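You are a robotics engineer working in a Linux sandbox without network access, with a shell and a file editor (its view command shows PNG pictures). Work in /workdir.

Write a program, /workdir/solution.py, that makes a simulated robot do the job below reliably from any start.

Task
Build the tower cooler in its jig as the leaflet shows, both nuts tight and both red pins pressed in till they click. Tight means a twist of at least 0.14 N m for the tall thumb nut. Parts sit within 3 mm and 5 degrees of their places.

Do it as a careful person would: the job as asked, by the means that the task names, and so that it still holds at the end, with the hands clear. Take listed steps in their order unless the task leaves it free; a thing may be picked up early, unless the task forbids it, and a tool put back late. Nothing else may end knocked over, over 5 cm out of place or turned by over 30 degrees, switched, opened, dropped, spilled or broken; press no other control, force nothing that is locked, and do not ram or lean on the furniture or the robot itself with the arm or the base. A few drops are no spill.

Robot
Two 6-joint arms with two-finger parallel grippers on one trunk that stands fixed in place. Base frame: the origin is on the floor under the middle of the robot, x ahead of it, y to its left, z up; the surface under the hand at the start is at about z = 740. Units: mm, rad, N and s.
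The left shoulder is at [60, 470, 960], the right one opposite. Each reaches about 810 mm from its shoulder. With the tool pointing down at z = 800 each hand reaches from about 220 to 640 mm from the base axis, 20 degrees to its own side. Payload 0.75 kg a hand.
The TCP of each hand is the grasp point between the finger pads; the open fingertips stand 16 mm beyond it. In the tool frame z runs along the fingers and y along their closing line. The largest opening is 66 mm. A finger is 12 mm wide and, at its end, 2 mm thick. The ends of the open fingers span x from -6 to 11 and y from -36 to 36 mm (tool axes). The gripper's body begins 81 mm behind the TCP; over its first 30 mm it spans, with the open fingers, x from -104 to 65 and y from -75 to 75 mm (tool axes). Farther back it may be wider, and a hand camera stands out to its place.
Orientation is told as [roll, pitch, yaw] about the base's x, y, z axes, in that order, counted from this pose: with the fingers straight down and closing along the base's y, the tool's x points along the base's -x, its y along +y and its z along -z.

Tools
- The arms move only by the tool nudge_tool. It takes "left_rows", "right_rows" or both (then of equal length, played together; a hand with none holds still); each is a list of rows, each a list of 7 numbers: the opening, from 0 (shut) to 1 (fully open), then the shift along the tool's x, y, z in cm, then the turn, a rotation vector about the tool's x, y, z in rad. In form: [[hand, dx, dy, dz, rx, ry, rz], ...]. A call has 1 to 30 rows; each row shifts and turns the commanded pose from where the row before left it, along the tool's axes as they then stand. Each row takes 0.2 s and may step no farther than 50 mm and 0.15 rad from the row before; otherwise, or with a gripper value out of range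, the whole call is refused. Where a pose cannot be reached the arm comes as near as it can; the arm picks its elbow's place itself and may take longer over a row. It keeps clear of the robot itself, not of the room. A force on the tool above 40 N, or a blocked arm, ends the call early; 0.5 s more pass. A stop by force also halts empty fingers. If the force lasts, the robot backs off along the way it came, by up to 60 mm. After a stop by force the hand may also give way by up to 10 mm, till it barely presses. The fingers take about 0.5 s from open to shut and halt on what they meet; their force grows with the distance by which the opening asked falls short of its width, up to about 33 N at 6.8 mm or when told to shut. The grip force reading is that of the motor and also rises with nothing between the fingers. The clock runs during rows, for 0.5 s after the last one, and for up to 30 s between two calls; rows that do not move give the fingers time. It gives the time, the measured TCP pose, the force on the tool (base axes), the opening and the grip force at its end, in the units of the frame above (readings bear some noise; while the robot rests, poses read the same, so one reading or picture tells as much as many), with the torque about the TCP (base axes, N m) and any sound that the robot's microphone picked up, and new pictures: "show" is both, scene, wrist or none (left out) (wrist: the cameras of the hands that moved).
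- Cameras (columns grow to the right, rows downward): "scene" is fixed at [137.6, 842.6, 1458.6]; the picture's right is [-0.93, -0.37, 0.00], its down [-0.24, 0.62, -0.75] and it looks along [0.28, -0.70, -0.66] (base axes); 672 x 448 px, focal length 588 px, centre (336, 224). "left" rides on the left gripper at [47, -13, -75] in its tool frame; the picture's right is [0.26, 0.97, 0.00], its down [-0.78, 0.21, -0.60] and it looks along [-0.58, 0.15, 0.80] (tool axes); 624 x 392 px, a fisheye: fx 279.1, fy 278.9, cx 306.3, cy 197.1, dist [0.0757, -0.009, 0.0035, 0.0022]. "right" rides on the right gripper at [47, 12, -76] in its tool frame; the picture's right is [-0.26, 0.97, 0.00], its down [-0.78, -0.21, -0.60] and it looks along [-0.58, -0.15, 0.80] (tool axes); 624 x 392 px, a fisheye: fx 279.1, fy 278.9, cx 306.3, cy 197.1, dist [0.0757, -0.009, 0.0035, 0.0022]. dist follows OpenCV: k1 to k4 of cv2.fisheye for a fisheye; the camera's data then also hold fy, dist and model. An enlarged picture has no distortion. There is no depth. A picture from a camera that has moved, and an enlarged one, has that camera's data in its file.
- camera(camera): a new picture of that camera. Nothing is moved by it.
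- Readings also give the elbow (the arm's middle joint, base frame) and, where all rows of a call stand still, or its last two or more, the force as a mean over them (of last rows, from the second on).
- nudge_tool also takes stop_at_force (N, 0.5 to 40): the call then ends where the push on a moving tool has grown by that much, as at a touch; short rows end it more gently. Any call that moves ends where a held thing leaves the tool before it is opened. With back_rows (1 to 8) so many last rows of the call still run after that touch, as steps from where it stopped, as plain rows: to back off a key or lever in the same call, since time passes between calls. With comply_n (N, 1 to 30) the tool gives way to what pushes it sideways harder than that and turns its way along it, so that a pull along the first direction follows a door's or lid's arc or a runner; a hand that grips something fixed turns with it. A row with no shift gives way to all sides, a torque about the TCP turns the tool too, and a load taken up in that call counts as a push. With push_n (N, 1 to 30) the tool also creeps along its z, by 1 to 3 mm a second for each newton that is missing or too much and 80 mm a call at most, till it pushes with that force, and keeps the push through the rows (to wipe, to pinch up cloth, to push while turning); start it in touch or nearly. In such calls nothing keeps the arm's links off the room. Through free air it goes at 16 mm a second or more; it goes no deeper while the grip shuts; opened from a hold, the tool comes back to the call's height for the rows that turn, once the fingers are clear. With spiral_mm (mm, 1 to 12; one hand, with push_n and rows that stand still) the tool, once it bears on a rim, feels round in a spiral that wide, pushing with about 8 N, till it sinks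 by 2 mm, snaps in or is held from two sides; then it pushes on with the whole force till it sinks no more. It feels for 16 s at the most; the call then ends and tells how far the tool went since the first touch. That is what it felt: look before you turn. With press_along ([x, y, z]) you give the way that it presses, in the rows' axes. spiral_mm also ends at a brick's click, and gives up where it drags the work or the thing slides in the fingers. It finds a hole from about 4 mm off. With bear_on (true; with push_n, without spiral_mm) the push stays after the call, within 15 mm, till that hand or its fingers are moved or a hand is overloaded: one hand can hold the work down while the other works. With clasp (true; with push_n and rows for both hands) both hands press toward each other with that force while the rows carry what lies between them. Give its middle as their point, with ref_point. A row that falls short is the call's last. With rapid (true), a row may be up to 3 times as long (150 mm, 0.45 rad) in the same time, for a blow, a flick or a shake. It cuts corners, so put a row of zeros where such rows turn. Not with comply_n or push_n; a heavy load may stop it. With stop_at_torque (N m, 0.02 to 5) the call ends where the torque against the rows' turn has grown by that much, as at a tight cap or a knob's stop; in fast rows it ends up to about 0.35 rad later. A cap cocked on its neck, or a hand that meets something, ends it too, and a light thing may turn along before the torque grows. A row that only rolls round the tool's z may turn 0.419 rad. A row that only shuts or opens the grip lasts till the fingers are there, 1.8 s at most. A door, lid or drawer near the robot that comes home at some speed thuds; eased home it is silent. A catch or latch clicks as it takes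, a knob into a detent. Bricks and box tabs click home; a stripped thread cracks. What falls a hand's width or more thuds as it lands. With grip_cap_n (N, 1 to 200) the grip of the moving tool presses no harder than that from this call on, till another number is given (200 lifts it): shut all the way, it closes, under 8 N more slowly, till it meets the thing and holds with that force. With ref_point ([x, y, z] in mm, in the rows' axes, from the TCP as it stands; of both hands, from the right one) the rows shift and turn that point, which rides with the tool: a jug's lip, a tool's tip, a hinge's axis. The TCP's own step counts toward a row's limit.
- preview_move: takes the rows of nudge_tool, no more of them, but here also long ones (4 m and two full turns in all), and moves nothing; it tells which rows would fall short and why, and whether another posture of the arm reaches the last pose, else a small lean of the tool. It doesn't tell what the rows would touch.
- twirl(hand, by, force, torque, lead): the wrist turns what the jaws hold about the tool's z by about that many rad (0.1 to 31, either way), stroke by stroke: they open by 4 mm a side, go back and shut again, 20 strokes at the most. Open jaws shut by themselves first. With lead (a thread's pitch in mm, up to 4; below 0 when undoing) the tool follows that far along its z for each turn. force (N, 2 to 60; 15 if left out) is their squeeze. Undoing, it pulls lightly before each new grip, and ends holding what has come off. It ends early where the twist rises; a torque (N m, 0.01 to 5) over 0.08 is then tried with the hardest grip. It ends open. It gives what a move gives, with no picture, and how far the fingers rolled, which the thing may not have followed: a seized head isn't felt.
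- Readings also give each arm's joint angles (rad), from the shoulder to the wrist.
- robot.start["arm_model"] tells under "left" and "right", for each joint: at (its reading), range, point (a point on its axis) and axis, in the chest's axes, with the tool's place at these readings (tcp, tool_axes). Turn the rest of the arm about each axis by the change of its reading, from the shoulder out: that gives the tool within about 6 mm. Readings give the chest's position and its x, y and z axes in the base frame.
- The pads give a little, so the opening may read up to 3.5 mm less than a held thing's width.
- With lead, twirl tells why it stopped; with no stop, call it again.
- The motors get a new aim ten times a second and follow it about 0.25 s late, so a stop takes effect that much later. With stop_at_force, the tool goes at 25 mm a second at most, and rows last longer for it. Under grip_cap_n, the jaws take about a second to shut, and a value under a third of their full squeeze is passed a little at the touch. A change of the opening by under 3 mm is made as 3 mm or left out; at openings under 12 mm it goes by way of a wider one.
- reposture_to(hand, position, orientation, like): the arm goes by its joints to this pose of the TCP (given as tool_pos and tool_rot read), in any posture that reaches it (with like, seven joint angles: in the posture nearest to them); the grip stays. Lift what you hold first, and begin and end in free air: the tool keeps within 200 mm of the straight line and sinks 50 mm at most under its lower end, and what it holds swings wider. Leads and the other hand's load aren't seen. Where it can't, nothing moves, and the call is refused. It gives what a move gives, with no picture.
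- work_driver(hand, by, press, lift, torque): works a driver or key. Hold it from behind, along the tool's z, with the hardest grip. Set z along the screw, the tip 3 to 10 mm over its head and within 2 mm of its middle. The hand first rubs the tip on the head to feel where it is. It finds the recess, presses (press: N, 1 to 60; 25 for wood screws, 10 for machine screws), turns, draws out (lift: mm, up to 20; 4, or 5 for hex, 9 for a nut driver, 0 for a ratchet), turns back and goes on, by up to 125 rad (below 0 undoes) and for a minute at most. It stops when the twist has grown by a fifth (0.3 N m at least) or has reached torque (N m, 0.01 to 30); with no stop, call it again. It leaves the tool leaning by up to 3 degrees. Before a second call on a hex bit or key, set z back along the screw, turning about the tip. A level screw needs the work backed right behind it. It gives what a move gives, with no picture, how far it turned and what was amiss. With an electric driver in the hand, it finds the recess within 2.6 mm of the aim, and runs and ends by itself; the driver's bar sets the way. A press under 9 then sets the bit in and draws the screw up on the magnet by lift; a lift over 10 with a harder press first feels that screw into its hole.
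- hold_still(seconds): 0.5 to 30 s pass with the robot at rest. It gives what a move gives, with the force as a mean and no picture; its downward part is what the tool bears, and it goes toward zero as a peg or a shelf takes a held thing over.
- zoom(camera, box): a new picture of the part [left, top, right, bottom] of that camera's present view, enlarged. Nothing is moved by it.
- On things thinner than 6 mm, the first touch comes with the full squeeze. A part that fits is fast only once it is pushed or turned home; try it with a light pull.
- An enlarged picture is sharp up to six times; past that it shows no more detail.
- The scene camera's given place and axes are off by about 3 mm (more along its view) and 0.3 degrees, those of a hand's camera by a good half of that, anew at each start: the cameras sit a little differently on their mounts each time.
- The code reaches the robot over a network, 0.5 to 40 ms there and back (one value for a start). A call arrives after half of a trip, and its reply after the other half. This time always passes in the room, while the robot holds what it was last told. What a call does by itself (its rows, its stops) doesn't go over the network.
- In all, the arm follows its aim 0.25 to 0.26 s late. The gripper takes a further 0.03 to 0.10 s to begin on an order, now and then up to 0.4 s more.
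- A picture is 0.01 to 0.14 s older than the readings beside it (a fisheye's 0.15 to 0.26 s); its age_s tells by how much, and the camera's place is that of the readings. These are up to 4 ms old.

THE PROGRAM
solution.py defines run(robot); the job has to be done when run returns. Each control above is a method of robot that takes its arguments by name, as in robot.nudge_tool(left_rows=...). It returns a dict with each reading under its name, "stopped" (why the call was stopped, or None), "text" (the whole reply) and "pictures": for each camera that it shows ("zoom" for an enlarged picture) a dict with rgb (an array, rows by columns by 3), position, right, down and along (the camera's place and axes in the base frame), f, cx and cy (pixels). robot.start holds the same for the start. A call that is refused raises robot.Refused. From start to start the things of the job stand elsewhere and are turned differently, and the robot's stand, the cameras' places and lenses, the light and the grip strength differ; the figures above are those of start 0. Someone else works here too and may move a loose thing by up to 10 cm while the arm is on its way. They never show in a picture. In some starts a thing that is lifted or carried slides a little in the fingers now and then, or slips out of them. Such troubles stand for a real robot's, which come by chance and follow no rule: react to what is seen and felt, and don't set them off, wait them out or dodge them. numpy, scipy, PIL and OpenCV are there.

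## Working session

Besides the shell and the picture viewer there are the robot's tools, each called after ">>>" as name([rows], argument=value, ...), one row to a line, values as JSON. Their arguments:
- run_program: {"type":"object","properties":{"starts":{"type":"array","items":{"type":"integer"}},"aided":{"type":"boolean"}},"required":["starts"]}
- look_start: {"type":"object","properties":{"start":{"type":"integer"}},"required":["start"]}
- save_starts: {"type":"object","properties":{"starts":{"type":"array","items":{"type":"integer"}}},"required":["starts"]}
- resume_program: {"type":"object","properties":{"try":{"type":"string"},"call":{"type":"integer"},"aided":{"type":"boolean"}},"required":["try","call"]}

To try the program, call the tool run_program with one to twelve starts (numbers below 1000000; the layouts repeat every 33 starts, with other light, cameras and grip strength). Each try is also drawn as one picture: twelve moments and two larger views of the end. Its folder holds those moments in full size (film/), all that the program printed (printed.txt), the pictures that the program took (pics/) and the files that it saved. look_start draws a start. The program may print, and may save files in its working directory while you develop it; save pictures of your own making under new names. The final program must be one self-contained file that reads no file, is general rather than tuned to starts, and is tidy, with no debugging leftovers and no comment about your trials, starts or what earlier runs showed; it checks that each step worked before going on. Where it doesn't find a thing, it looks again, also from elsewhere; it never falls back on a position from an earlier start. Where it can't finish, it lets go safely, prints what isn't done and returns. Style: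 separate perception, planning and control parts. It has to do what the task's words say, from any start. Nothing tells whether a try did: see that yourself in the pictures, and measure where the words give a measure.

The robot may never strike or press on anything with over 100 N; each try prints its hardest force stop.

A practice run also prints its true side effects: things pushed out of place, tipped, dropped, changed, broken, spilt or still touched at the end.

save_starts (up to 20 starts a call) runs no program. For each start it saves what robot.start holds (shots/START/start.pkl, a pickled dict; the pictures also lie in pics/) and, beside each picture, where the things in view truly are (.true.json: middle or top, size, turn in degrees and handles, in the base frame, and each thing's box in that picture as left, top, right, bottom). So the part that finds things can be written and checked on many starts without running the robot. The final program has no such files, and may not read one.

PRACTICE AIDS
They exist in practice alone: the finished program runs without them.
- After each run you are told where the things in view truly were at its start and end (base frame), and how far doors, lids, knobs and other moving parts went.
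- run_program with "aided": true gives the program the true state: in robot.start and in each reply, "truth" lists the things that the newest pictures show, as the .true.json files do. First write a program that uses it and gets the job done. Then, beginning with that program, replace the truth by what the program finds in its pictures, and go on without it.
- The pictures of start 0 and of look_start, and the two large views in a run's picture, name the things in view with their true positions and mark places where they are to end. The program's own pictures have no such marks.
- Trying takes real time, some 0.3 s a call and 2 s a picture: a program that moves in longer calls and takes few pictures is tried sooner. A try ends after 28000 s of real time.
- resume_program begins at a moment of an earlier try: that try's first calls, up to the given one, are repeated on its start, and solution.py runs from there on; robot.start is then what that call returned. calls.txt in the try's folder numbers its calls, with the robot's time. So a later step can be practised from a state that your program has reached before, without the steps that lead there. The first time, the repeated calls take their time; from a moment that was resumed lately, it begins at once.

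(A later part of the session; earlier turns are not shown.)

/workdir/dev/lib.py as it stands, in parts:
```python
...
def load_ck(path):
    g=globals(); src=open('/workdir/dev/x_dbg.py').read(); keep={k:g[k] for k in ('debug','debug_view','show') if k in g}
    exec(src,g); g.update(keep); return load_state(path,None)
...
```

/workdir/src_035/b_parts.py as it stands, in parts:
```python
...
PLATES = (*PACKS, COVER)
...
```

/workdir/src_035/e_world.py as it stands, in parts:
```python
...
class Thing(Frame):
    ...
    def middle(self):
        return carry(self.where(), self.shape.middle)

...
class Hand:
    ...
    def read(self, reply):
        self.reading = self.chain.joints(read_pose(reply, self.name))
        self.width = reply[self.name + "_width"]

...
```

```bash
cd /workdir; grep -n "TROUBLE\|DRAG\|MOVE\|thud\|CHECKP\|plates\|seated fit\|pick fit" runs/036_start100/log.txt | cut -c1-200 | sed -n 25,110p; cat src/e_x_find.py
```

```text
230:[198 250] MOVE bridge [ 315.92 -363.97  757.87] right direct 0.3 lean 7.0 7.0
231:[200 256] pick fit bridge 0.73 500 [ 1.   0.1  0.  -0.   0.   0.1]
263:[223 277] seated fit 0.61 488 [-0.1 -0.6 -0.2 -1.4  0.7  0. ]
264:[224 277] CHECKPOINT 5 call 224 cpu 35 wall 444
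265:[224 277] MOVE thumb nut [ 462.48 -367.8   751.01] right direct 7.0 lean 29.0 65.0
268:[226 283] pick fit thumb nut 0.65 378 [ 0.  -0.6 -0.4 -1.6 -0.  -0. ]
354:[278 341] TROUBLE Mishap('the thumb nut would not go into its seat') 
362:[290 354] seated fit 0.0 0 [0. 0. 0. 0. 0. 0.]
364:[292 358] seated fit 0.67 446 [-0.2 -0.   0.1  1.1 -0.2 -0.3]
365:[292 358] MOVE thumb nut [ 330.33 -148.64  751.  ] right direct 6.1 lean 30.0 60.0
367:[294 363] pick fit thumb nut 0.5 385 [-0.   0.2 -0.1 -0.4 -0.2 -0. ]
400:[317 384] seated fit 0.72 212 [-0.   0.5  6.5 -0.2  2.  -0.1]
404:[319 390] pick fit thumb nut 0.43 261 [-0.5 -0.2  0.3 -0.3 -0.3 -0.3]
472:[387 519] seated fit 0.75 155 [ 0.7  0.5 -0.4  2.7  1.7  0.2]
474:[388 519] CHECKPOINT 6 call 388 cpu 43 wall 893
475:[388 519] MOVE thumb nut [ 404.83 -220.48  750.99] right direct 8.2 lean 25.0 70.0
477:[390 522] pick fit thumb nut 0.66 333 [-0.   0.5  1.   0.5  0.  -0. ]
510:[413 546] seated fit 0.7 202 [-0.1 -0.3  6.7  0.   0.1  0.3]
514:[415 553] pick fit thumb nut 0.51 267 [ 0.   0.  -0.  -0.1 -0.1  0.8]
590:[491 697] seated fit 0.66 152 [-0.5  0.4 -0.5  1.5 -1.  -0.2]
592:[492 697] CHECKPOINT 7 call 492 cpu 48 wall 1181
593:[492 697] MOVE copper pack [348.43  41.08 744.22] right direct 0.9 lean 14.0 14.0
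594:[494 701] pick fit copper pack 0.9 500 [ 2.1 -0.4 -0.  -0.   0.  -0. ]
646:[525 726] seated fit 0.82 500 [-0.2 -0.2  0.4 -0.1  0.1  0.2]
647:[526 726] CHECKPOINT 8 call 526 cpu 50 wall 1242
648:[526 726] MOVE copper pack [439.28 251.1  744.16] left direct 6.4 lean 42.0 42.0
649:[529 737] pick fit copper pack 0.89 500 [-1.4 -0.7 -0.  -0.  -0.   0.2]
705:[562 765] seated fit 0.66 464 [-0.   0.5  0.1  0.5 -0.   0.3]
706:[563 765] CHECKPOINT 9 call 563 cpu 53 wall 1319
707:[563 765] MOVE aluminium pack [305.24 -57.63 744.2 ] right direct 0.1 lean 0.0 0.0
708:[567 779] pick fit aluminium pack 0.87 500 [-0.4 -0.1 -0.  -0.   0.  -0.3]
758:[597 804] seated fit 0.81 500 [-0.4 -0.8  0.6 -0.3 -0.2  0.1]
759:[598 804] CHECKPOINT 10 call 598 cpu 56 wall 1400
760:[598 804] MOVE aluminium pack [321.92 249.54 744.21] left direct 5.5 lean 42.0 42.0
761:[601 813] pick fit aluminium pack 0.88 500 [-0.7  1.3 -0.   0.  -0.  -0.3]
811:[631 841] seated fit 0.76 495 [-0.1 -0.1  0.7 -0.1  0.   0.1]
812:[632 841] CHECKPOINT 11 call 632 cpu 58 wall 1464
813:[632 841] MOVE aluminium pack [479.79  79.11 744.23] left direct 5.7 lean 42.0 42.0
814:[635 850] pick fit aluminium pack 0.84 500 [-0.4  1.5 -0.  -0.   0.   0.1]
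867:[668 878] seated fit 0.69 493 [ 0.6 -0.6  0.2 -0.4 -0.   0.1]
868:[669 878] CHECKPOINT 12 call 669 cpu 61 wall 1532
869:[669 878] MOVE aluminium pack [594.92 350.73 744.22] left direct 5.8 lean 42.0 42.0
870:[671 884] pick fit aluminium pack 0.73 500 [-0.9 -1.8 -0.1  0.   0.   0.2]
919:[702 916] seated fit 0.82 355 [-0.7 -0.8 -1.   0.2  0.2  0.3]
920:[703 916] CHECKPOINT 13 call 703 cpu 64 wall 1639
921:[703 916] MOVE aluminium pack [649.24 197.43 744.21] left direct 7.2 lean 42.0 42.0
922:[705 921] pick fit aluminium pack 0.86 500 [ 1.2 -0.7 -0.   0.  -0.   0.3]
1036:[767 986] TROUBLE Mishap('the aluminium pack would not go into its seat') 
1043:[778 997] seated fit 0.0 0 [0. 0. 0. 0. 0. 0.]
1045:[780 1001] seated fit 0.69 473 [-0.6 -0.3 -0.9  0.1 -0.4  0.2]
1046:[780 1001] MOVE aluminium pack [352.46  32.07 744.2 ] right direct 0.3 lean 7.0 7.0
1047:[784 1015] pick fit aluminium pack 0.94 500 [-0.3  1.5 -0.  -0.  -0.  -0.1]
1159:[845 1078] TROUBLE Mishap('the aluminium pack would not go into its seat') 
1166:[857 1093] seated fit 0.78 500 [-0.8  0.4 -1.1  0.2 -0.2  0.2]
1167:[857 1093] MOVE aluminium pack [314.23   5.55 744.2 ] right direct 0.1 lean 0.0 0.0
1168:[859 1098] pick fit aluminium pack 0.91 500 [ 0.1  0.2 -0.   0.  -0.   0.2]
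1268:[914 1160] TROUBLE Mishap('the aluminium pack would not go into its seat') 
1275:[926 1178] seated fit 0.76 500 [-1.   0.5 -1.2  0.1 -0.3  0.1]
1276:[926 1178] MOVE aluminium pack [ 309.22 -100.51  744.2 ] right direct 4.4 lean 28.0 28.0
1277:[928 1184] pick fit aluminium pack 0.95 500 [ 0.2  0.9  0.   0.  -0.   0. ]
1375:[982 1245] TROUBLE Mishap('the aluminium pack would not go into its seat') 
1382:[995 1266] seated fit 0.8 418 [-0.4  0.6 -0.6 -0.6  0.3  0.1]
1383:[995 1266] MOVE aluminium pack [396.29  40.76 744.2 ] right direct 5.0 lean 35.0 35.0
1384:[997 1270] pick fit aluminium pack 0.88 500 [ 2.8 -1.5 -0.  -0.   0.  -0.1]
1487:[1055 1333] TROUBLE Mishap('the aluminium pack would not go into its seat') 
1494:[1066 1346] seated fit 0.0 0 [0. 0. 0. 0. 0. 0.]
1496:[1068 1351] seated fit 0.88 396 [-0.3  0.6 -0.4 -0.5  0.2 -0.2]
1497:[1068 1351] MOVE aluminium pack [ 310.65 -100.    744.2 ] right direct 6.0 lean 7.0 7.0
1498:[1071 1361] pick fit aluminium pack 0.94 500 [-0.4  1.2  0.  -0.  -0.  -0.1]
1598:[1126 1419] TROUBLE Mishap('the aluminium pack would not go into its seat') 
1605:[1138 1433] seated fit 0.76 500 [-0.6  0.4 -0.9  0.3 -0.1  0.2]
1606:[1138 1433] MOVE aluminium pack [309.79 -99.82 744.2 ] right direct 7.6 lean 7.0 7.0
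1607:[1140 1438] pick fit aluminium pack 0.9 500 [-0.  -0.2  0.  -0.  -0.   0.2]
1709:[1196 1500] TROUBLE Mishap('the aluminium pack would not go into its seat') 
1716:[1208 1518] seated fit 0.76 500 [-0.8  0.3 -0.9  0.  -0.2 -0.1]
1717:[1208 1518] MOVE aluminium pack [313.41   4.15 744.2 ] left direct 5.8 lean 42.0 42.0
1718:[1211 1526] pick fit aluminium pack 0.83 500 [-0.5  0.5 -0.   0.   0.   0. ]
1820:[1267 1586] TROUBLE Mishap('the aluminium pack would not go into its seat') 
1827:[1280 1604] seated fit 0.73 500 [-0.8 -0.2 -0.9  0.3 -0.2  0.4]
1828:[1280 1604] MOVE aluminium pack [351.85  33.64 744.2 ] left direct 11.7 lean 42.0 42.0
1829:[1282 1610] pick fit aluminium pack 0.84 500 [ 0.4 -0.8  0.   0.   0.   0.4]
1933:[1339 1671] TROUBLE Mishap('the aluminium pack would not go into its seat') 
1940:[1350 1682] seated fit 0.0 0 [0. 0. 0. 0. 0. 0.]
1942:[1352 1686] seated fit 0.68 479 [-1.1 -0.2 -1.   0.5 -0.3  0.4]
1943:[1352 1686] MOVE aluminium pack [352.48  32.77 744.2 ] left direct 11.7 lean 42.0 42.0
1944:[1355 1697] pick fit aluminium pack 0.85 500 [-0.6  1.  -0.   0.   0.   0.1]


# =====================================================================================
# Perception: finding things whose place is not known
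# =====================================================================================

class Colours:
    """Sorts a view's pixels by comparing them with the blue of the bare table."""

    def __init__(self, view):
        r, g, b = np.moveaxis(np.log(cv2.GaussianBlur(view.rgb.astype(np.float32), (0, 0), 1.1) + 10), 2, 0)
        blue, green = b - r, g - r
        bluish = (green > 0.25 * blue) & (green < 0.9 * blue + 0.03)
        likely = bluish & (blue > 0.17) & (b > np.log(70))
        hue, light = (np.median(blue[likely]), np.median(b[likely])) if likely.mean() > 0.02 else (0.45, np.log(160))
        self.light = np.maximum(r, b) - light
        self.warmth = -blue
        self.red = (green < -0.45) & (b - g > 0.4 * green)
        self.tab = (blue > hue + 0.4) & (b - g > 0.36) & (self.light > -0.9)
        self.bare = bluish & (blue > 0.36 * hue) & (self.light > -1.25) & ~self.tab
        self.dark = (self.light < -0.3) & ~self.bare
        self.glare = r > np.log(255)
        self.white = 0.03 + 0.35 * (0.5 - hue)
        self.copper, self.black = (self.warmth > self.white + 0.4) & ~self.red, self.dark & (self.light < -0.8)

    def suit(self, kind, at):
        """Whether the pixels have the colours of this kind of thing."""
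        red, dark, warm = self.red[at].mean(), self.dark[at].mean(), (self.warmth[at] > self.white + 0.25).mean()
        if kind is PIN:
            return red > 0.35
        if kind is FAN:
            return dark > 0.2 and self.tab[at].mean() > 0.015
        if kind in (RACK, BLOCK):
            return dark > 0.35 and warm < (0.7 if kind is RACK else 0.4)
        if kind in PLATES:
            return True
        if kind in (BASE, PIPE):
            return warm > 0.1 or self.glare[at].mean() > 0.3
        return red < 0.2 and warm < 0.2 and dark < 0.6


def silhouette(view, shape, T, grow=0, mask=None):
    """The pixels that the shape covers; T is its pose in the camera's axes."""
    mask = np.zeros(view.rgb.shape[:2], np.uint8) if mask is None else mask
    for corners in shape.hulls:
        seen = carry(T, corners)
        if seen[:, 2].max() > 5:
            outline = cv2.convexHull(np.clip(view.pixels(seen), -2e4, 2e4).round().astype(np.int32))
            cv2.fillConvexPoly(mask, outline, 1)
            if grow:
                cv2.polylines(mask, [outline], True, 1, 2 * grow)
    return mask


def swell(mask, pixels):
    return cv2.dilate(mask, cv2.getStructuringElement(cv2.MORPH_ELLIPSE, (2 * pixels + 1,) * 2))


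class Finder:
    """Explains what is not bare table in a view by the shapes of the things that are missing."""

    def __init__(self, world, view):
        self.world, self.view, self.colours = world, view, Colours(view)
        self.fingers = np.zeros(view.rgb.shape[:2], np.uint8)
        for shape, T, _ in view.screens:
            silhouette(view, shape, T, 8, self.fingers)
        bare = cv2.morphologyEx(self.colours.bare.astype(np.uint8) & ~self.fingers, cv2.MORPH_OPEN, np.ones((9, 9)))
        count, labels = cv2.connectedComponents(bare)
        lit_areas = np.bincount(labels[self.colours.light > -0.55], minlength=count)
        self.open_table = bare & (lit_areas[labels] > 3500)
        self.table, self.tried = np.zeros_like(bare), []
        if self.open_table.any():
            cv2.fillConvexPoly(self.table, cv2.convexHull(cv2.findNonZero(self.open_table)), 1)

    def explained(self, apart=None, kinds=FIXTURES + PARTS):
        mask = self.fingers.copy()
        for thing in self.world.things:
            in_sight = thing.parent is self.view.hand or not isinstance(thing.parent, Hand)
            if thing is not apart and thing.kind in kinds and in_sight:
                silhouette(self.view, thing.shape, self.world.expect(self.view, thing)[0], 4, mask)
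        return mask

    def unexplained(self, kind=None):
        """The pixels that show neither the table nor a known thing, or the kind's colour where it should not be."""
        colours = self.colours
        found = ~colours.bare & (self.explained() == 0)
        for tint, kinds in ((colours.red, (PIN,)), (colours.copper, (BASE, PIPE, COPPER_PACK)),
                            (colours.black, (FAN, COVER, RACK, BLOCK))):
            if kind in kinds:
                found |= tint & (self.explained(kinds=(*kinds, LEAFLET)) == 0)
        return found & (self.table > 0)

    def blobs(self, mask):
        """Each patch of the mask: its pixels and its area in square mm."""
        view, rest = self.view, cv2.morphologyEx(mask.astype(np.uint8), cv2.MORPH_OPEN, np.ones((4, 4)))
        count, labels = cv2.connectedComponents(swell(rest, 3))
        found = []
        for label in range(1, count):
            uv = np.argwhere((labels == label) & (rest > 0))[:, ::-1]
            ray = np.r_[(uv.mean(0) - view.centre) / view.f, 1]
            away = norm(view.on_level(uv.mean(0), TABLE + 10) - view.at[:3, 3])
            area = len(uv) * (away / view.f) ** 2 / norm(ray) ** 3
            if area > 60 and away < 800:
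                found.append((uv, area))
        return sorted(found, key=lambda blob: -blob[1])

    def riddles(self, kind):
        """Where on the table something shows that may be of this kind, and how large it is."""
        return [(self.view.on_level(uv.mean(0), TABLE + 8), area) for uv, area in self.blobs(self.unexplained(kind))
                if (self.colours.suit(kind, tuple(uv.T[::-1])) if kind is PIN else area > 150)]

    def judge(self, kind, T, fit, known):
        """How well a fit does by its edges, by what it covers and by what lies around it."""
        view, colours = self.view, self.colours
        inside = silhouette(view, kind.shape, T)
        shown = (inside > 0) & (known == 0)
        in_view = view.inside(view.pixels(carry(T, kind.shape.cloud))).mean()
        if shown.sum() < max(0.5 * inside.sum(), 30) or in_view < 0.8:
            return 0.0
        around = (swell(inside, 8) > swell(inside, 3)) & (known == 0) & (self.table > 0)
        filled = 1 - colours.bare[shown].mean()
        alone = colours.bare[around].mean() if around.any() else 0.0
        if not colours.suit(kind, shown):
            return 0.0
        return fit.score * min(1.0, filled / 0.7) ** 2 * min(1.0, 0.6 + 0.5 * alone)

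    def slid(self, shape, rest, spot, yaw, reach):
        """Slide the shape, turned by yaw, over the table; `reach` counts in the shape's radii."""
        view = self.view
        size = shape.radius * view.f / max(carry(inv(view.at), spot)[2], 50)
        W = pose(rot_z(yaw), spot - rot_z(yaw) @ carry(rest, shape.middle)) @ rest
        _, at, normals = edge_samples(view, shape, inv(view.at) @ W, count=90)
        if len(at) < 12:
            return -1.0, spot, yaw, W
        scale = 2 if size < 45 else 4 if size < 120 else 8
        slide, score = slide_match(view, at, normals, np.clip(reach * size, 6, 140), scale)
        moved = view.on_level(view.project(spot) + slide, spot[2])
        return score, moved, yaw, shift(*(moved - spot)) @ W

    def guesses(self, kind, rest, uv):
        """The most promising poses of the kind on the patch."""
        shape, upright = kind.shape, abs(rest[2, 2]) > 0.99
        turns = 1 if kind.round and upright else 24 // len(kind.twins) if upright else 24
        points = self.view.on_level(uv[::7], TABLE + carry(rest, shape.middle)[2])
        spot = (np.percentile(points, 10, axis=0) + np.percentile(points, 90, axis=0)) / 2
        reach = max(0.45, 0.5 * np.ptp(points, axis=0).max() / shape.radius - 0.5)
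        coarse = [self.slid(shape, rest, spot, rad(15) * k, reach) for k in range(turns)]
        fine = [max((self.slid(shape, rest, at, yaw + rad(more), 0.15) for more in (-5, 0, 5)), key=lambda g: g[0])
                for _, at, yaw, _ in sorted(coarse, key=lambda g: -g[0])[:4]]
        fine.sort(key=lambda g: -g[0])
        return [W for score, _, _, W in fine[:3] if score > max(0.75 * fine[0][0], 0)]

    def best_on(self, uv, area, kinds, known, fallen):
        """The best explanation of a patch: its merit, the kind, its guessed pose and the fit."""
        view, best = self.view, (0.0, None, None, None)
        patch = np.zeros(known.shape, bool)
        patch[uv[:, 1], uv[:, 0]] = True
        for kind in kinds:
            if not 0.12 < area / kind.shape.radius ** 2 < 8:
                continue
            for rest in kind.rests if fallen else kind.rests[:1]:
                for W in self.guesses(kind, rest, uv):
                    T = inv(view.at) @ W
                    doubt = self.world.camera_doubt(view, T) + on_table(W, 4, 8)
                    others = self.world.in_front(view, kind.shape, T)
                    fit, reach = Fit(T), max(6, 0.15 * kind.shape.radius * view.f / T[2, 3])
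                    for _ in range(3 if kind is JIG else 1):
                        fit = fit_edges(view, kind.shape, fit.T, doubt, others, reach)
                    merit = self.judge(kind, fit.T, fit, known)
                    covered = silhouette(view, kind.shape, fit.T, 3)[patch].mean()
                    merit *= min(1.0, 0.45 + 0.7 * covered)
                    if merit > best[0]:
                        best = merit, kind, W, fit
        return best

    def search(self, wanted, fallen=False):
        """Go through the patches not yet tried, the largest first, and yield the best match of each."""
        while wanted():
            self.world.aim_view(self.view)
            known = self.explained()
            fresh = [(uv, area) for uv, area in self.blobs(self.unexplained()) if not any(
                norm(uv.mean(0) - at) < 6 and 0.8 < area / size < 1.25 and set(wanted()) <= kinds
                for at, size, kinds in self.tried)]
            if not fresh:
                return
            uv, area = fresh[0]
            self.tried.append((uv.mean(0), area, set(wanted())))
            merit, kind, W, fit = self.best_on(uv, area, wanted(), known, fallen)
            if kind and merit > 0.15: debug('blob', uv.mean(0).round(), round(area), kind, round(merit, 2), round(fit.score, 2), W[:2, 3].round())
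            if merit > (0.55 if kind is JIG else 0.5 if kind in PLATES else 0.33):
                yield merit, kind, W, fit

    def shown(self, shape, W, apart=None):
        """The pixels that the shape would cover and nothing else explains; None if too little of it would show."""
        self.world.aim_view(self.view)
        T = inv(self.view.at) @ W
        seen = carry(T, shape.cloud[::5])
        if seen[:, 2].min() < 30 or self.view.inside(self.view.pixels(seen)).mean() < 0.7:
            return None
        inside = silhouette(self.view, shape, T) > 0
        shown = inside & (self.explained(apart) == 0)
        return shown if shown.sum() > max(0.5 * inside.sum(), 30) else None

    def bareness(self, shape, W, apart=None):
        """How much of what the shape would cover shows bare table; None if too little of it would show."""
        shown = self.shown(shape, W, apart)
        return None if shown is None else self.colours.bare[shown].mean()

    def note_tint(self, thing):
        shown, colours = self.shown(thing.shape, thing.T, thing), self.colours
        if shown is not None:
            warmth = np.percentile(colours.warmth[shown], 70) - colours.white
            thing.tints.append((np.median(colours.light[shown]), warmth))

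    def afresh(self, thing, fallen=False):
        """The first match of the thing's kind as if the thing were not known: its pose on the table and the fit."""
        self.world.things.remove(thing)
        match = next(self.search(lambda: [thing.kind], fallen), None)
        self.world.things.append(thing)
        return match[2:] if match else (None, None)

    def rejoin(self, thing):
        """Find a known thing that a badly known camera shows far from where it is expected."""
        world, view, fit = self.world, self.view, self.afresh(thing)[1]
        if fit:
            expected = world.expect(view, thing)[0]
            start = min((fit.T @ twin for twin in thing.kind.twins), key=lambda T: norm(gap(expected, T)[3:]))
            world.accept(view, thing, world.match(view, thing, start=start, most=6))
        return fit is not None

    def reconsider(self, thing, known):
        """From afar, small parts look much the same either way round. If this view shows
        the thing lying otherwise than in the known fit, enter that; gives whether it does."""
        W, fit = self.afresh(thing, True)
        debug("second opinion", round(known.score, 2), fit and (round(fit.score, 2), np.degrees(np.arccos(min(fit.T[:3, 2] @ known.T[:3, 2], 1))).round(), round(norm(fit.T[:3, 3] - known.T[:3, 3]))))
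        if fit is None or fit.score < known.score + 0.03 or fit.T[:3, 2] @ known.T[:3, 2] > np.cos(rad(25)):
            return False
        self.world.accept(self.view, self.world.put(thing, W, on_table(W, 50, 30)), fit)
        return True


PIPE_IN_SLOT = spread((0.7, 0.4, 0.2), (0.4, 1.2, 1.0))


def add_missing(world, finders, kinds, fallen=False):
    """Add the missing things of these kinds: clear matches at once, then the best of the doubtful ones.

    Every plate is first taken for an aluminium pack."""
    def wanted():
        groups = [PLATES if kind in PLATES else (kind,) for kind in kinds if kind not in (COPPER_PACK, COVER)]
        return [group[len(group) // 2] for group in groups
                if sum(kind.count - len(world.all(kind)) for kind in group) > 0]

    def add(finder, kind, W, fit):
        thing = world.put(Thing(kind, W), W, on_table(W, 50, 30))
        world.accept(finder.view, thing, fit)
        if kind is RACK:
            for x in RACK_PLACES:
                world.put(Thing(PIPE, pose()), shift(x, 0, 4), PIPE_IN_SLOT, thing)
        for other in finders:
            if other is not finder and other.bareness(kind.shape, thing.T, thing) is not None:
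                world.observe(other.view, thing, 0.5)

    def stands(finder, kind, W):
        if kind not in wanted() or finder.bareness(kind.shape, W) is None:
            return False
        return all((other.bareness(kind.shape, W) or 0) < 0.8 for other in finders)

    doubtful = []
    while True:
        for finder in finders:
            for merit, *match in finder.search(wanted, fallen):
                if merit > 0.6:
                    add(finder, *match)
                else:
                    doubtful.append((merit, finder, *match))
        doubtful.sort(key=lambda entry: entry[0])
        while doubtful and not stands(*doubtful[-1][1:4]):
            doubtful.pop()
        if not doubtful:
            return
        add(*doubtful.pop()[1:])


def sort_plates(world, finders):
    """Tell the loose plates apart by their colours in all views so far: in a single one they may glare or be shaded.

    It takes a clear look to count more plates of a kind than there should be."""
    looks = {COPPER_PACK: (-0.1, 0.4), ALUMINIUM_PACK: (0, -0.05), COVER: (-1, 0)}
    loose = [thing for thing in world.things if thing.kind in PLATES and thing.parent is None]
    kinds = [kind for kind in PLATES for _ in range(kind.count - sum(thing not in loose for thing in world.all(kind)))]
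    costs = np.tile([0.0] * len(kinds) + [0.7] * 3 * len(loose), (len(loose), 1))
    kinds += PLATES * len(loose)
    for thing, row in zip(loose, costs):
        for finder in finders:
            finder.note_tint(thing)
        light, warmth = np.transpose(thing.tints or [looks[thing.kind]])
        look = np.array([np.clip(light, -1, 0).mean(), min(np.percentile(warmth, 75), 0.4)])
        row += [norm((look - looks[kind]) * (1, 2.5)) ** 2 for kind in kinds]
    for thing, index in zip(loose, linear_sum_assignment(costs)[1]):
        if thing.kind is not kinds[index]: debug("plate", thing.T[:2, 3].round(), thing.kind, "->", kinds[index], np.round(np.array(thing.tints, float), 1).tolist())
        thing.kind = kinds[index]


def add_pipes_in_rack(world, finders):
    """Add the missing pipes that a view shows in the rack's free slots."""
    for rack, x, finder in itertools.product(world.all(RACK), RACK_PLACES, finders):
        taken = [pipe.where()[:3, 3] for pipe in world.all(PIPE)]
        if len(taken) < PIPE.count and all(norm(place - carry(rack.T, (x, 0, 4))) > 15 for place in taken):
            pipe = world.put(Thing(PIPE, pose()), shift(x, 0, 4), PIPE_IN_SLOT, rack)
            fit = world.observe(finder.view, pipe, 0.5)
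            if fit.score < 0.5 or fit.samples < 100:
                world.forget(pipe)


class TableMap:
    """A chart of where the bare table has been seen, and where something else."""

    CELL, CORNER, SIZE = 5.0, np.array([100.0, -900.0]), (190, 360)

    def __init__(self):
        self.bare, self.seen, self.inland = np.zeros(self.SIZE, bool), np.zeros(self.SIZE, bool), np.zeros(self.SIZE)
        grid = np.indices(self.SIZE) * self.CELL + self.CORNER[:, None, None]
        self.points = np.dstack([*grid, np.full(self.SIZE, TABLE)])

    def add(self, finder):
        view = finder.view
        seen = carry(inv(view.at), self.points)
        uv = view.pixels(seen)
        shown = view.inside(uv) & (seen[..., 2] > 50) & (view.at[2, 3] - TABLE > 0.5 * np.linalg.norm(seen, axis=2))
        col, row = uv[shown].round().astype(int).T
        self.bare[shown] |= finder.open_table[row, col] > 0
        self.seen[shown] |= finder.fingers[row, col] == 0
        self.find_rim()

    def signs(self):
        """For each cell 1 if it has been seen bare, -1 if it has only shown something else, else 0."""
        return (self.bare * 1.0 - (self.seen & ~self.bare)).astype(np.float32)

    def find_rim(self):
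        """Work out for each cell how far it lies inside the table's rim; the near edge runs across the chart."""
        top, signs = np.zeros(self.SIZE, np.uint8), self.signs()
        bare = cv2.morphologyEx(self.bare.astype(np.uint8), cv2.MORPH_OPEN, np.ones((7, 7)))
        bare[:np.cumsum(signs[:self.SIZE[0] // 3].sum(1)).argmin()] = 0
        if bare.any():
            cv2.fillConvexPoly(top, cv2.convexHull(cv2.findNonZero(bare)), 1)
        self.inland = cv2.distanceTransform(top, cv2.DIST_L2, 3) * self.CELL

    def cells(self, points):
        cells = ((points[..., :2] - self.CORNER) / self.CELL).round().astype(int)
        return tuple(np.clip(cells, 0, np.array(self.SIZE) - 1).T)

    def carries(self, points, margin=14):
        """Whether the points lie that far inside the table's rim."""
        return self.inland[self.cells(points)].min() > margin

    def brink(self, points):
        """The cost of handling a part at each point, from which it might fall over the rim if it slipped."""
        return (np.maximum(80 - self.inland[self.cells(points)].T, 0) / 30) ** 2

    def leaflet(self):
        """The pose of a wide board's foot, with bare table before and beside it, or None."""
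        x, y = np.indices((61, 121)) * self.CELL - np.array([150.0, 300.0])[:, None, None]
        best = 0.0, None
        for yaw in rad(np.arange(-30, 31, 1.5)):
            behind, beside = x * np.cos(yaw) + y * np.sin(yaw), np.abs(y * np.cos(yaw) - x * np.sin(yaw))
            board = (behind > 0) & (behind < 50) & (beside < 211)
            mask = (((behind > -30) & (behind < 25) & (beside < 250) & ~board) * 1.0 - board).astype(np.float32)
            score = cv2.filter2D(self.signs(), -1, mask, borderType=cv2.BORDER_CONSTANT) / np.abs(mask).sum()
            cell = np.unravel_index(score.argmax(), self.SIZE)
            if score[cell] > best[0]:
                best = score[cell], pose(rot_z(yaw), self.points[cell])
        debug('leaflet', best[0])
        return best[1] if best[0] > 0.7 else None
```

```bash
cd /workdir; sed -n 1,45p runs/036_start100/log.txt | cut -c1-220; grep -n "\] plate" runs/036_start100/log.txt; sed -n 868,872p runs/036_start100/log.txt; ls runs/036_start100 | head -40; ls runs/036_start100/pics | wc -l; cat src/h_scout.py
```

```text
[5 6] blob [240. 253.] 17952 jig 0.7 0.7 [463. -96.]
[23 40] blob [293. 226.] 28897 jig 0.53 0.72 [ 470. -109.]
[25 45] blob [302. 299.] 19484 jig 0.69 0.74 [ 470. -110.]
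[40 70] leaflet 0.96583444
[40 70] blob [187.  79.] 8531 pipe rack 0.42 0.42 [ 523. -303.]
[40 70] blob [420. 275.] 10485 pipe rack 0.67 0.67 [ 531. -298.]
[40 70] blob [252. 146.] 5447 aluminium pack 0.85 0.88 [479.  80.]
[40 70] blob [541. 413.] 3878 base 0.68 0.68 [ 290. -193.]
[40 70] blob [314. 338.] 5186 aluminium pack 0.81 0.81 [584.  32.]
[40 70] blob [318. 584.] 4764 aluminium pack 0.9 0.9 [349.  42.]
[40 70] blob [ 98. 248.] 4748 aluminium pack 0.87 0.87 [650. 197.]
[40 70] blob [451. 301.] 4425 aluminium pack 0.81 0.81 [ 616. -100.]
[40 70] blob [213. 508.] 2839 bridge 0.17 0.39 [444. 100.]
[40 70] blob [253. 321.] 8327 aluminium pack 0.62 0.76 [591. 348.]
[40 70] blob [296. 499.] 5068 aluminium pack 0.86 0.86 [439. 250.]
[40 70] blob [256. 587.] 4153 aluminium pack 0.88 0.88 [325. 250.]
[40 70] blob [463. 218.] 5127 bridge 0.75 0.76 [ 316. -364.]
[40 70] blob [301. 411.] 5020 pin block 0.61 0.65 [ 556. -457.]
[40 70] blob [210. 233.] 2799 fan 0.73 0.73 [ 684. -498.]
[40 70] blob [498. 354.] 2552 fan 0.75 0.75 [ 472. -581.]
[40 70] blob [604. 283.] 464 thumb nut 0.52 0.52 [ 404. -233.]
[40 70] blob [586. 354.] 380 red pin 0.69 0.69 [ 341. -235.]
[40 70] blob [256. 299.] 693 thumb nut 0.7 0.7 [ 403. -237.]
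[40 70] blob [321.  42.] 565 thumb nut 0.64 0.64 [ 446. -369.]
[40 70] blob [377. 462.] 450 red pin 0.8 0.8 [ 456. -442.]
[40 70] plate [349.  42.] aluminium pack -> copper pack [[0.6, 0.1], [0.2, 1.1]]
[40 70] plate [596. 351.] aluminium pack -> cover [[-0.1, 0.1], [-0.4, 0.2]]
[40 70] plate [439. 251.] aluminium pack -> copper pack [[0.3, 0.9], [0.2, 0.9], [0.8, 0.7]]
[40 70] RESCUE aluminium pack [583.06  31.3  744.22]
[40 70] MOVE aluminium pack [583.06  31.3  744.22] right relay 11.4 [305. -60. 740.] lean 42.0 42.0
[42 90] pick fit aluminium pack 0.9 500 [-1.8 -0.8  0.  -0.   0.  -0. ]
[44 92]   eased [ 0.42 -1.5  -0.63] 2.5
[45 92]   eased [-0.05 -0.75  0.18] 1.6
[46 93]   eased [ 0.08 -1.34  0.46] 1.5
[47 94]   eased [ 0.81 -1.25 -0.08] 1.6
[48 95] gripped 48.6 33.2 [-0.2 -1.4  0.3  0.2 -0.2 -0.3]
[50 96] load fit 0.73 500 [ 0.1 -0.4  0.1  0.2 -0.1 -0. ]
[52 103]   eased [ 0.99 -0.01  1.29] 1.0
[53 103]   eased [ 0.27 -0.64 -0.19] 0.8
[54 104]   eased [ 0.22  1.57 -0.26] 1.7
[55 105]   eased [0.24 2.17 3.86] 7.3
[57 107] RESCUE aluminium pack [617.89 -98.04 744.2 ]
[57 107] DRAG aluminium pack [617.89 -98.04 744.2 ] right [-35.36 -35.36   0.  ] 27.999999999999996
[59 115] pick fit aluminium pack 0.85 500 [ 0.6 -0.9 -0.   0.  -0.1  0.1]
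[60 116]   eased [-0.58 -0.73 -2.28] 2.3
26:[40 70] plate [349.  42.] aluminium pack -> copper pack [[0.6, 0.1], [0.2, 1.1]]
27:[40 70] plate [596. 351.] aluminium pack -> cover [[-0.1, 0.1], [-0.4, 0.2]]
28:[40 70] plate [439. 251.] aluminium pack -> copper pack [[0.3, 0.9], [0.2, 0.9], [0.8, 0.7]]
54:[72 130] plate [596. 351.] cover -> aluminium pack [[-0.1, 0.1], [-0.4, 0.2]]
[669 878] CHECKPOINT 12 call 669 cpu 61 wall 1532
[669 878] MOVE aluminium pack [594.92 350.73 744.22] left direct 5.8 lean 42.0 42.0
[671 884] pick fit aluminium pack 0.73 500 [-0.9 -1.8 -0.1  0.   0.   0.2]
[673 886]   eased [0.27 0.64 0.75] 2.2
[674 886]   eased [0.27 0.2  0.77] 2.0
arm.pkl
calls.txt
ck_00.pkl
ck_01.pkl
ck_02.pkl
ck_03.pkl
ck_04.pkl
ck_05.pkl
ck_06.pkl
ck_07.pkl
ck_08.pkl
ck_09.pkl
ck_10.pkl
ck_11.pkl
ck_12.pkl
ck_13.pkl
film
film.png
log.txt
ov
pics
printed.txt
raw
solution.py
356


# =====================================================================================
# Control: looking round the table
# =====================================================================================

class Stuck(Exception):
    """The job cannot be finished."""


class Scout:
    """Moves the cameras about, to calibrate them on the jig and to find what is missing."""

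    def __init__(self, world, arms):
        self.world, self.arms, self.table, self.charted = world, arms, TableMap(), False
        self.riddles, self.first_looks = [], {hand: [] for hand in world.hands}

    def room(self, apart=()):
        """Until the table is charted, all that may stand on it is kept clear of."""
        return Room(self.world, apart, TABLE if self.charted else TABLE + 125)

    def park(self, arm):
        side = arm.chain.side
        if not arm.parked:
            arm.opening = FULL_OPENING if arm.hand.width > 40 else arm.opening
            arm.travel(self.room(), arm.chain.joints(pose(rot_z(-side) @ POINTING_DOWN, (260, -470 * side, 1030))), 0)
            arm.parked = True

    def arm_of(self, hand):
        return self.arms[self.world.hands.index(hand)]

    def call(self, hand):
        """The hand's arm, with the other one out of its way."""
        for arm in self.arms:
            if arm.hand is not hand:
                self.park(arm)
        return self.arm_of(hand)

    def visit(self, hand, point, distance, radius, unlike=(), dislike=steepness):
        """A view of the point from about that far, or None if the hand cannot get one."""
        q = viewpoint(self.room(), hand, point, distance, unlike, dislike)
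        if q is None:
            return None
        arm = self.call(hand)
        arm.opening = FULL_OPENING
        arm.travel(self.room(), q)
        return arm.look(point, radius)

    def find_jig(self, hand):
        """Get the jig into a view of this hand, whose errors are not known yet."""
        world, side, earlier = self.world, -hand.chain.side, self.first_looks[hand]
        for x, y in ((450, 0), (420, 60 * side), (480, 200 * side), (400, -120 * side), (500, 0)):
            point = world.all(JIG)[0].middle() if world.all(JIG) else np.array([x, y, TABLE])
            view = self.visit(hand, point, 340 if world.all(JIG) else 430, 170 if world.all(JIG) else 270, earlier)
            if view:
                earlier.append(hand.where())
                finder = Finder(world, view)
                if world.all(JIG) and finder.rejoin(world.all(JIG)[0]):
                    return earlier[-1:]
                if not world.all(JIG):
                    add_missing(world, [finder], [JIG])
                    if world.all(JIG):
                        return earlier[-1:]
        raise Mishap("the jig was not found")

    def calibrate(self, hand):
        """Look at the jig from several sides, which shows the errors of the joints and of the camera's mount."""
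        earlier, good = self.find_jig(hand), 0
        jig = self.world.all(JIG)[0]
        for _ in range(7):
            view = self.visit(hand, jig.middle(), 280, 120, earlier)
            if view and good < 3:
                earlier.append(hand.where())
                good += self.world.observe(view, jig, 0.55).score >= 0.55 or Finder(self.world, view).rejoin(jig)
                debug_view(self.world, view, "calibrate")
            if good == 3:
                return
        self.world.distrust(hand)
        if len(self.world.things) == 1 and hand is self.world.hands[0]:
            self.world.forget(jig)
        raise Mishap(f"the {hand.name} camera could not be calibrated")

    def stations(self, hand):
        """Points on the table from which a hand's half of it is seen."""
        middle, side = self.world.all(JIG)[0].T[:3, 3], -hand.chain.side
        return [middle + (x, side * y, 0) for x, y in ((-110, 130), (130, 130), (130, 400), (-110, 400))]

    def survey(self):
        world, finders = self.world, []
        for arm in self.arms:
            arm.reposture(arm.hand.reading)
        for hand in world.hands:
            self.calibrate(hand)
            views = [self.visit(hand, point, 390, 240) for point in self.stations(hand)]
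            finders += [Finder(world, view) for view in views if view]
        self.chart(finders)
        for finder in finders: debug_view(world, finder.view, "survey")
        for kind in (LEAFLET, RACK, BLOCK, *PARTS):
            if not self.seek(kind, kind.count, thorough=kind not in (LEAFLET, BLOCK)) and kind is RACK:
                raise Stuck("the pipe rack was not found")
        self.charted = True

    def chart(self, finders):
        """Enter in the world what these views show. Once work has begun, that holds only for parts
        that cannot lean on others; the rest is left to a closer look."""
        world = self.world
        for finder in finders:
            world.aim_view(finder.view)
            self.table.add(finder)
        foot = None if world.all(LEAFLET) else self.table.leaflet()
        if foot is not None:
            world.put(Thing(LEAFLET, foot), foot, on_table(foot, 4, 1))
        add_missing(world, finders, [RACK])
        add_pipes_in_rack(world, finders)
        add_missing(world, finders, [BLOCK] if self.charted else [BLOCK, BASE, BRIDGE, *PLATES, FAN])
        add_missing(world, finders, [NUT, PIN], self.charted)
        sort_plates(world, finders)
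        kinds = world.missing(PARTS if self.charted else FIXTURES + PARTS)
        self.riddles = [(point, area) for finder in finders for kind in kinds
                        for point, area in finder.riddles(kind) if self.is_open(point)]

    def is_open(self, point):
        """Whether a part could lie at the point: on the table, and not under or behind the leaflet."""
        places = [carry(inv(leaflet.T), point) for leaflet in self.world.all(LEAFLET)]
        return self.table.carries(point) and not any(x > 20 and abs(y) < 215 + 0.3 * x for x, y, _ in places)

    def check(self, view):
        """Measure anew the loose things that the view shows, and drop those that are gone."""
        world, finder = self.world, Finder(self.world, view)
        for thing in [thing for thing in world.things if thing.parent is None and thing.kind is not LEAFLET]:
            if finder.bareness(thing.shape, thing.T, thing) is not None:
                loose = thing.kind not in (JIG, RACK)
                world.loosen(thing, loose * on_table(thing.T, 2, 2, 0))
                fit = world.observe(view, thing, 0.45)
                if loose and fit.score < 0.45 and (finder.bareness(thing.shape, thing.T, thing) or 0) > 0.45:
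                    debug("gone", thing.kind, thing.T[:3, 3])
                    world.forget(thing)
        return finder

    def nearest_hand(self, point):
        return min(self.world.hands, key=lambda hand: norm(hand.chain.shoulder - point))

    def examine(self, spot):
        """Look at a spot closely from two sides, and enter the missing parts that lie there, whichever way."""
        world, hand, earlier, finders = self.world, self.nearest_hand(spot), [], []
        size, height = max(kind.shape.radius for kind in world.missing()), Room(world).highest(spot, 50) - TABLE
        spot = np.r_[spot[:2], TABLE + 8 + height / 2]
        for _ in range(2):
            view = self.visit(hand, spot, 175 + 1.4 * size + height / 2, 40 + 1.5 * size + height / 4, earlier, slant)
            if view:
                earlier.append(hand.where())
                finders.append(self.check(view))
        for _ in range(3):
            if not finders or not world.missing():
                break
            clues = [Clues(world, finder.view) for finder in finders]
            kinds = {kind.shape.radius: kind for kind in world.missing()}.values()
            found = [(*find_fallen(world, clues, kind, spot, 25 + 0.6 * kind.shape.radius), kind) for kind in kinds]
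            debug("examined", spot, [(kind, round(merit, 2), carry(W, kind.shape.middle), W[2, :3]) for merit, W, _, kind in found])
            merit, W, doubt, kind = max(found, key=lambda entry: entry[0])
            if merit < 0.5 or not self.is_open(carry(W, kind.shape.middle)):
                break
            self.enter(world.put(Thing(kind, W), W, doubt), finders)
        for finder in finders: debug_view(world, finder.view, "examine")

    def enter(self, thing, finders):
        """Measure a part that has just been found, and drop the loose parts next to it that it has knocked aside."""
        world = self.world
        for finder in finders:
            world.observe(finder.view, thing, 0.3)
        for other in neighbours(world, thing, 15):
            fits = [world.match(finder.view, other) for finder in finders]
            if max((fit.score for fit in fits if fit.samples > 60), default=1) < 0.42:
                debug("knocked aside", other.kind, other.middle(), [round(fit.score, 2) for fit in fits])
                world.forget(other)
        sort_plates(world, finders)

    def seek(self, kind, count, near=None, thorough=True):
        """Look till that many of the kind are known, near a point first, then everywhere; gives whether they are."""
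        world, earlier, examined = self.world, {}, []

        def fresh(spots, taken, apart):
            for spot in spots:
                if len(world.all(kind)) < count and all(norm((spot - other)[:2]) > apart for other in taken):
                    taken.append(spot)
                    yield spot

        everywhere = [(point, 380, 235) for hand in world.hands for point in self.stations(hand)]
        likely = [(point, 300, 150) for point in fresh([point for point, _ in self.riddles], [], 90)]
        looks = likely[:6] if near is None else [(near, 300, 185)] * 2
        for point, distance, radius in looks + (everywhere * 2 if thorough else everywhere[1::4]):
            if len(world.all(kind)) >= count:
                break
            hand, before = self.nearest_hand(point), earlier.setdefault(tuple(point), [])
            view = self.visit(hand, point, distance, radius, before or [hand.where()])
            if view:
                before.append(hand.where())
                self.chart([self.check(view)])
                debug_view(world, view, "scan")
            if view and self.charted:
                riddles = sorted(self.riddles, key=lambda riddle: norm(riddle[0] - point) - 3 * riddle[1] ** 0.5)
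                spots = [spot for spot, _ in riddles[:4]]
                if len(before) == 2:
                    hides = [thing.middle() for thing in world.all(JIG) + world.all(RACK)]
                    spots += [point] + [spot for spot in hides if norm(spot - point) < 200]
                for spot in fresh(spots, examined, 25):
                    self.examine(spot)
        return len(world.all(kind)) >= count

    def find_again(self, thing):
        """Drop what is known of the thing, and look for it from its last place on."""
        if thing in self.world.things:
            self.world.forget(thing)
        self.seek(thing.kind, len(self.world.all(thing.kind)) + 1, thing.middle() * (1, 1, 0) + TABLE * UP)
```

```bash
cd /workdir; sed -n 46,58p runs/036_start100/log.txt | cut -c1-200; cat > /tmp/p.py <<'E'
exec(open('/workdir/dev/lib.py').read())
import glob
for f in sorted(glob.glob('/workdir/runs/03[456]_start*/ck_07.pkl')):
    try: job=load_ck(f)
    except Exception as e: print(f,e); continue
    out=[]
    for t in job.world.things:
        if t.kind in PLATES: out.append((t.kind.name[:3],np.round(np.array(t.tints,float),2).tolist()))
    print(f.split('/')[-2], [o[1] for o in out if o[0]=='cov'], 'darkest alu', sorted([o[1] for o in out if o[0]=='alu'],key=lambda t:np.clip(np.array(t)[:,0],-1,0).mean() if t else -9)[:1])
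job=load_ck('/workdir/runs/036_start100/ck_12.pkl')
for t in job.world.things:
    if t.kind in PLATES: print(t.kind,t.middle(),np.round(np.array(t.tints,float),2).tolist())
job=load_ck('/workdir/runs/036_start100/ck_13.pkl')
for t in job.world.things:
    if t.kind in PLATES: print(t.kind,t.middle(),np.round(np.array(t.tints,float),2).tolist())
E
python3 /tmp/p.py; ls runs/036_start100/ov | grep "^0*6[67]\|^0*7[0-3]\|^0*40" ; cat dev/ovm.py
```

```text
[61 116]   eased [-0.54 -0.96 -2.08] 2.0
[62 117]   eased [1.76 0.28 1.39] 1.8
[63 118]   eased [3.45 1.37 4.39] 2.0
[64 119]   eased [2.   1.18 2.83] 1.5
[65 119]   eased [1.89 0.99 4.52] 4.0
[66 120]   eased [2.64 1.41 7.31] 4.3
[67 121]   eased [ 3.08  1.77 10.21] 8.0
[68 123] wiped [-39.35 -37.49   0.27] [5.9 3.9 1.1]
[72 130] plate [596. 351.] cover -> aluminium pack [[-0.1, 0.1], [-0.4, 0.2]]
[72 130] left [-0.07  0.1   0.11 -0.09 -0.33 -1.26] [ 0.7  0.2 -0.8  0.1  0.2  0.1]
[72 130] right [-1.04 -0.01 -0.32  2.71  0.25  0.58] [-1.1  0.2 -1.8  0.1  0.   0. ]
[72 130] CHECKPOINT 0 call 72 cpu 24 wall 207
[72 130] MOVE base [ 289.67 -195.93  754.98] right direct 0.5 lean 0.0 0.0
034_start173 [[[-0.74, 0.15], [-1.06, 0.2], [-0.88, 0.12], [-0.77, 0.07], [-1.13, 0.27], [-1.1, 0.28], [-0.88, 0.21], [-0.99, 0.22]]] darkest alu [[[-0.22, 0.03]]]
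034_start67 [[[-0.46, -0.05], [-0.94, 0.02], [-0.74, -0.06]]] darkest alu [[[0.36, -0.06], [0.26, -0.03], [0.24, -0.02], [0.23, -0.0], [0.25, -0.08], [0.48, -0.05]]]
034_start68 [[[-0.73, 0.09], [-0.77, 0.05], [-0.87, 0.08]]] darkest alu [[[-0.16, 0.01], [0.39, -0.08]]]
034_start69 [[[-0.84, -0.01]]] darkest alu [[[0.34, -0.03], [0.11, -0.03], [0.43, -0.11]]]
034_start70 [[[-0.75, 0.05]]] darkest alu [[[0.52, -0.04], [0.27, -0.01], [0.2, -0.01], [0.13, -0.01]]]
034_start71 [[[-0.55, 0.02], [-1.04, -0.05], [-0.8, 0.03]]] darkest alu [[[0.25, -0.02], [0.44, -0.08]]]
034_start73 [[[-0.64, -0.07], [-1.31, 0.09], [-0.72, 0.03]]] darkest alu [[[-0.42, -0.06], [0.44, -0.05]]]
034_start75 [[[-0.39, -0.1], [-1.55, -0.06], [-0.74, -0.07]]] darkest alu [[[0.38, -0.12], [-0.21, -0.11]]]
034_start81 [[[-0.79, 0.11]]] darkest alu [[[-0.15, -0.02], [0.36, -0.01]]]
034_start82 [[[-0.66, 0.04], [-0.6, 0.03]]] darkest alu [[[-0.14, -0.0], [0.54, -0.04]]]
034_start83 [[[-0.71, -0.1], [-0.44, -0.1], [-1.26, -0.12], [-1.26, -0.08], [-0.54, -0.1]]] darkest alu [[[-0.32, -0.08], [0.35, -0.11]]]
035_start100 [[[-0.13, 0.11], [-0.42, 0.2]]] darkest alu [[[0.64, -0.01], [0.7, 0.08], [0.74, 0.08], [0.38, 0.03], [0.51, 0.03], [0.47, 0.03], [0.36, 0.02]]]
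035_start102 [[[-0.88, -0.06]]] darkest alu [[[-0.06, -0.07]]]
035_start105 [[[-1.23, -0.18], [-1.4, -0.19], [-1.03, -0.13], [-0.67, -0.1], [-1.08, -0.14]]] darkest alu [[[-0.07, -0.12], [0.21, -0.12]]]
035_start106 [[[-0.66, -0.01], [-1.33, 0.03], [-1.5, 0.08]]] darkest alu [[[-0.46, -0.0], [0.48, -0.11]]]
035_start111 [[[-1.18, -0.09], [-1.46, -0.07]]] darkest alu [[[-0.05, -0.07], [0.5, -0.06]]]
035_start112 [[[-0.66, 0.01], [-1.9, 0.14], [-0.86, 0.07]]] darkest alu [[[-0.03, -0.03], [0.35, -0.04]]]
035_start113 [[[-0.99, 0.05], [-0.67, 0.02], [-1.13, 0.06], [-0.99, 0.07]]] darkest alu [[[-0.19, -0.04], [0.44, -0.09]]]
035_start115 [[[-0.79, -0.09], [-0.74, -0.09]]] darkest alu [[[-0.29, -0.09], [0.46, -0.07], [-0.17, -0.08], [0.38, -0.08], [0.16, -0.08]]]
035_start118 [[[-1.27, -0.17], [-0.33, -0.09]]] darkest alu [[[0.35, -0.09], [-0.46, -0.08], [0.07, -0.09]]]
035_start140 [[[-0.92, -0.01], [-1.16, -0.1], [-1.03, -0.04], [-1.04, -0.05], [-1.12, -0.03], [-1.33, -0.05], [-1.06, -0.05], [-1.18, -0.04]]] darkest alu [[[-0.25, -0.07]]]
035_start206 [[[-1.08, -0.11], [-1.42, -0.09], [-1.07, -0.04], [-1.02, -0.02], [-1.26, -0.07]]] darkest alu [[[-0.28, -0.03]]]
035_start99 [[[-0.51, -0.01], [-1.29, 0.07], [-1.07, 0.0]]] darkest alu [[[0.35, -0.05], [-0.08, -0.03], [-0.36, -0.02]]]
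036_start100 [] darkest alu [[[-0.12, 0.11], [-0.42, 0.2]]]
036_start102 [[[-0.89, -0.06]]] darkest alu [[[-0.08, -0.08]]]
036_start105 [[[-1.22, -0.18], [-1.39, -0.19], [-1.03, -0.13], [-0.67, -0.1], [-1.21, -0.15]]] darkest alu [[[-0.07, -0.12], [0.21, -0.12]]]
036_start133 [[[-0.47, -0.04], [-1.07, -0.02]]] darkest alu [[[0.43, -0.05], [0.18, -0.04], [-0.02, -0.03]]]
036_start135 [[[-0.87, 0.1]]] darkest alu [[[0.29, -0.02], [0.11, -0.01], [0.54, -0.06]]]
036_start137 [[[-0.69, 0.01], [-1.23, -0.03], [-0.66, 0.1]]] darkest alu [[[0.14, -0.06], [0.62, -0.01]]]
036_start138 [[[-1.11, 0.25], [-1.34, 0.33], [-0.62, 0.1], [-1.21, 0.31], [-0.9, 0.18], [-1.21, 0.27], [-0.81, 0.15], [-0.98, 0.18], [-1.04, 0.19], [-0.52, 0.08], [-1.03, 0.25]]] darkest alu [[[0.44, 0.01], [0.57, -0.03], [0.12, 0.02], [0.2, 0.01], [0.53, 0.0], [-0.16, 0.05], [0.41, 0.02], [0.48, 0.01], [0.58, -0.01], [0.27, 0.01]]]
036_start142 [[[-0.65, -0.02], [-2.0, -0.09]]] darkest alu [[[0.41, -0.04], [0.09, -0.04], [-0.59, -0.05], [0.21, -0.04], [0.47, -0.05], [0.32, -0.07]]]
036_start145 [[[-0.77, -0.04], [-1.93, 0.07]]] darkest alu [[[-0.07, -0.06], [0.34, -0.07]]]
036_start148 [[[-0.8, -0.03], [-0.78, -0.04], [-0.52, -0.04], [-0.76, -0.04]]] darkest alu [[[-0.18, -0.08], [0.55, -0.05], [0.18, -0.08]]]
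036_start99 [[[-0.52, -0.02], [-1.35, 0.08], [-1.08, 0.0]]] darkest alu [[[0.35, -0.05], [-0.09, -0.03], [-0.36, -0.02]]]
aluminium pack [460.73 -99.23 826.25] [[0.63, -0.01], [0.7, 0.08], [0.74, 0.08], [0.38, 0.03], [0.81, 0.06], [0.39, 0.09]]
aluminium pack [460.77 -99.28 808.95] [[0.78, 0.08], [0.53, 0.08], [0.44, 0.04], [0.27, 0.06], [0.49, 0.09]]
copper pack [460.82 -99.32 791.65] [[0.63, 0.1], [0.24, 1.07], [0.14, 1.22]]
aluminium pack [649.39 197.47 744.21] [[0.8, 0.07], [0.52, 0.07]]
aluminium pack [594.92 350.73 744.22] [[-0.12, 0.11], [-0.42, 0.2]]
copper pack [460.79 -99.3  800.3 ] [[0.26, 0.91], [0.23, 0.94], [0.82, 0.73], [0.59, 0.89]]
aluminium pack [460.75 -99.25 817.6 ] [[0.63, -0.02], [0.52, 0.06], [0.59, 0.09], [0.65, 0.07]]
aluminium pack [460.65 -99.14 826.28] [[0.63, -0.01], [0.7, 0.08], [0.74, 0.08], [0.38, 0.03], [0.81, 0.06], [0.39, 0.09]]
aluminium pack [460.7  -99.18 808.98] [[0.78, 0.08], [0.53, 0.08], [0.44, 0.04], [0.27, 0.06], [0.49, 0.09]]
copper pack [460.74 -99.23 791.68] [[0.63, 0.1], [0.24, 1.07], [0.14, 1.22]]
aluminium pack [649.24 197.43 744.21] [[0.8, 0.07], [0.52, 0.07], [0.56, 0.11]]
aluminium pack [460.63 -99.11 834.93] [[-0.12, 0.11], [-0.42, 0.2], [-0.47, 0.25]]
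copper pack [460.72 -99.2  800.33] [[0.26, 0.91], [0.23, 0.94], [0.82, 0.73], [0.59, 0.89]]
aluminium pack [460.67 -99.16 817.63] [[0.63, -0.02], [0.52, 0.06], [0.59, 0.09], [0.65, 0.07]]
0040_survey0.jpg
0040_survey1.jpg
0040_survey2.jpg
0040_survey3.jpg
0040_survey4.jpg
0040_survey7.jpg
0040_survey8.jpg
0040_survey9.jpg
0072_scan7.jpg
0403_over7.jpg
0668_seated1.jpg
0669_peek.jpg
0671_pick2.jpg
0702_seated5.jpg
0703_peek.jpg
0705_pick6.jpg
0714_over7.jpg
0718_over8.jpg
0736_over9.jpg
"""ovm.py run start call call ... [-s size] : montage of overlay pictures -> v/m.png"""
import sys,glob,cv2,numpy as np
a=sys.argv[1:]; size=480
if '-s' in a: i=a.index('-s'); size=int(a[i+1]); del a[i:i+2]
fs=[]; run,start=a[0],a[1]
for c in a[2:]:
    if c.startswith('s') and c[1:].isdigit(): start=c[1:]; continue
    fs+=sorted(glob.glob(f'/workdir/runs/{run}_start{start}/ov/'+('%04d_*'%int(c) if c.isdigit() else '*'+c+'*')))
ims=[cv2.imread(f) for f in fs]; ims=[cv2.resize(i,(size,int(size*i.shape[0]/i.shape[1])),interpolation=cv2.INTER_AREA if size<i.shape[1] else cv2.INTER_CUBIC) for i in ims]
H=max(i.shape[0] for i in ims); ims=[np.pad(i,((0,H-i.shape[0]),(0,0),(0,0))) for i in ims]
n=max(1,min(len(ims),1900//size if len(ims)!=4 else (4 if size<=475 else 2)))
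while len(ims)%n: ims.append(ims[0]*0)
cv2.imwrite('/workdir/v/m.png',np.vstack([np.hstack(ims[i:i+n]) for i in range(0,len(ims),n)])); print([f.split('/')[-1] for f in fs])
```

```bash
cd /workdir; python3 dev/ovm.py 036 100 671 72 705 703 -s 640
```

```text
['0671_pick2.jpg', '0072_scan7.jpg', '0705_pick6.jpg', '0703_peek.jpg']
```

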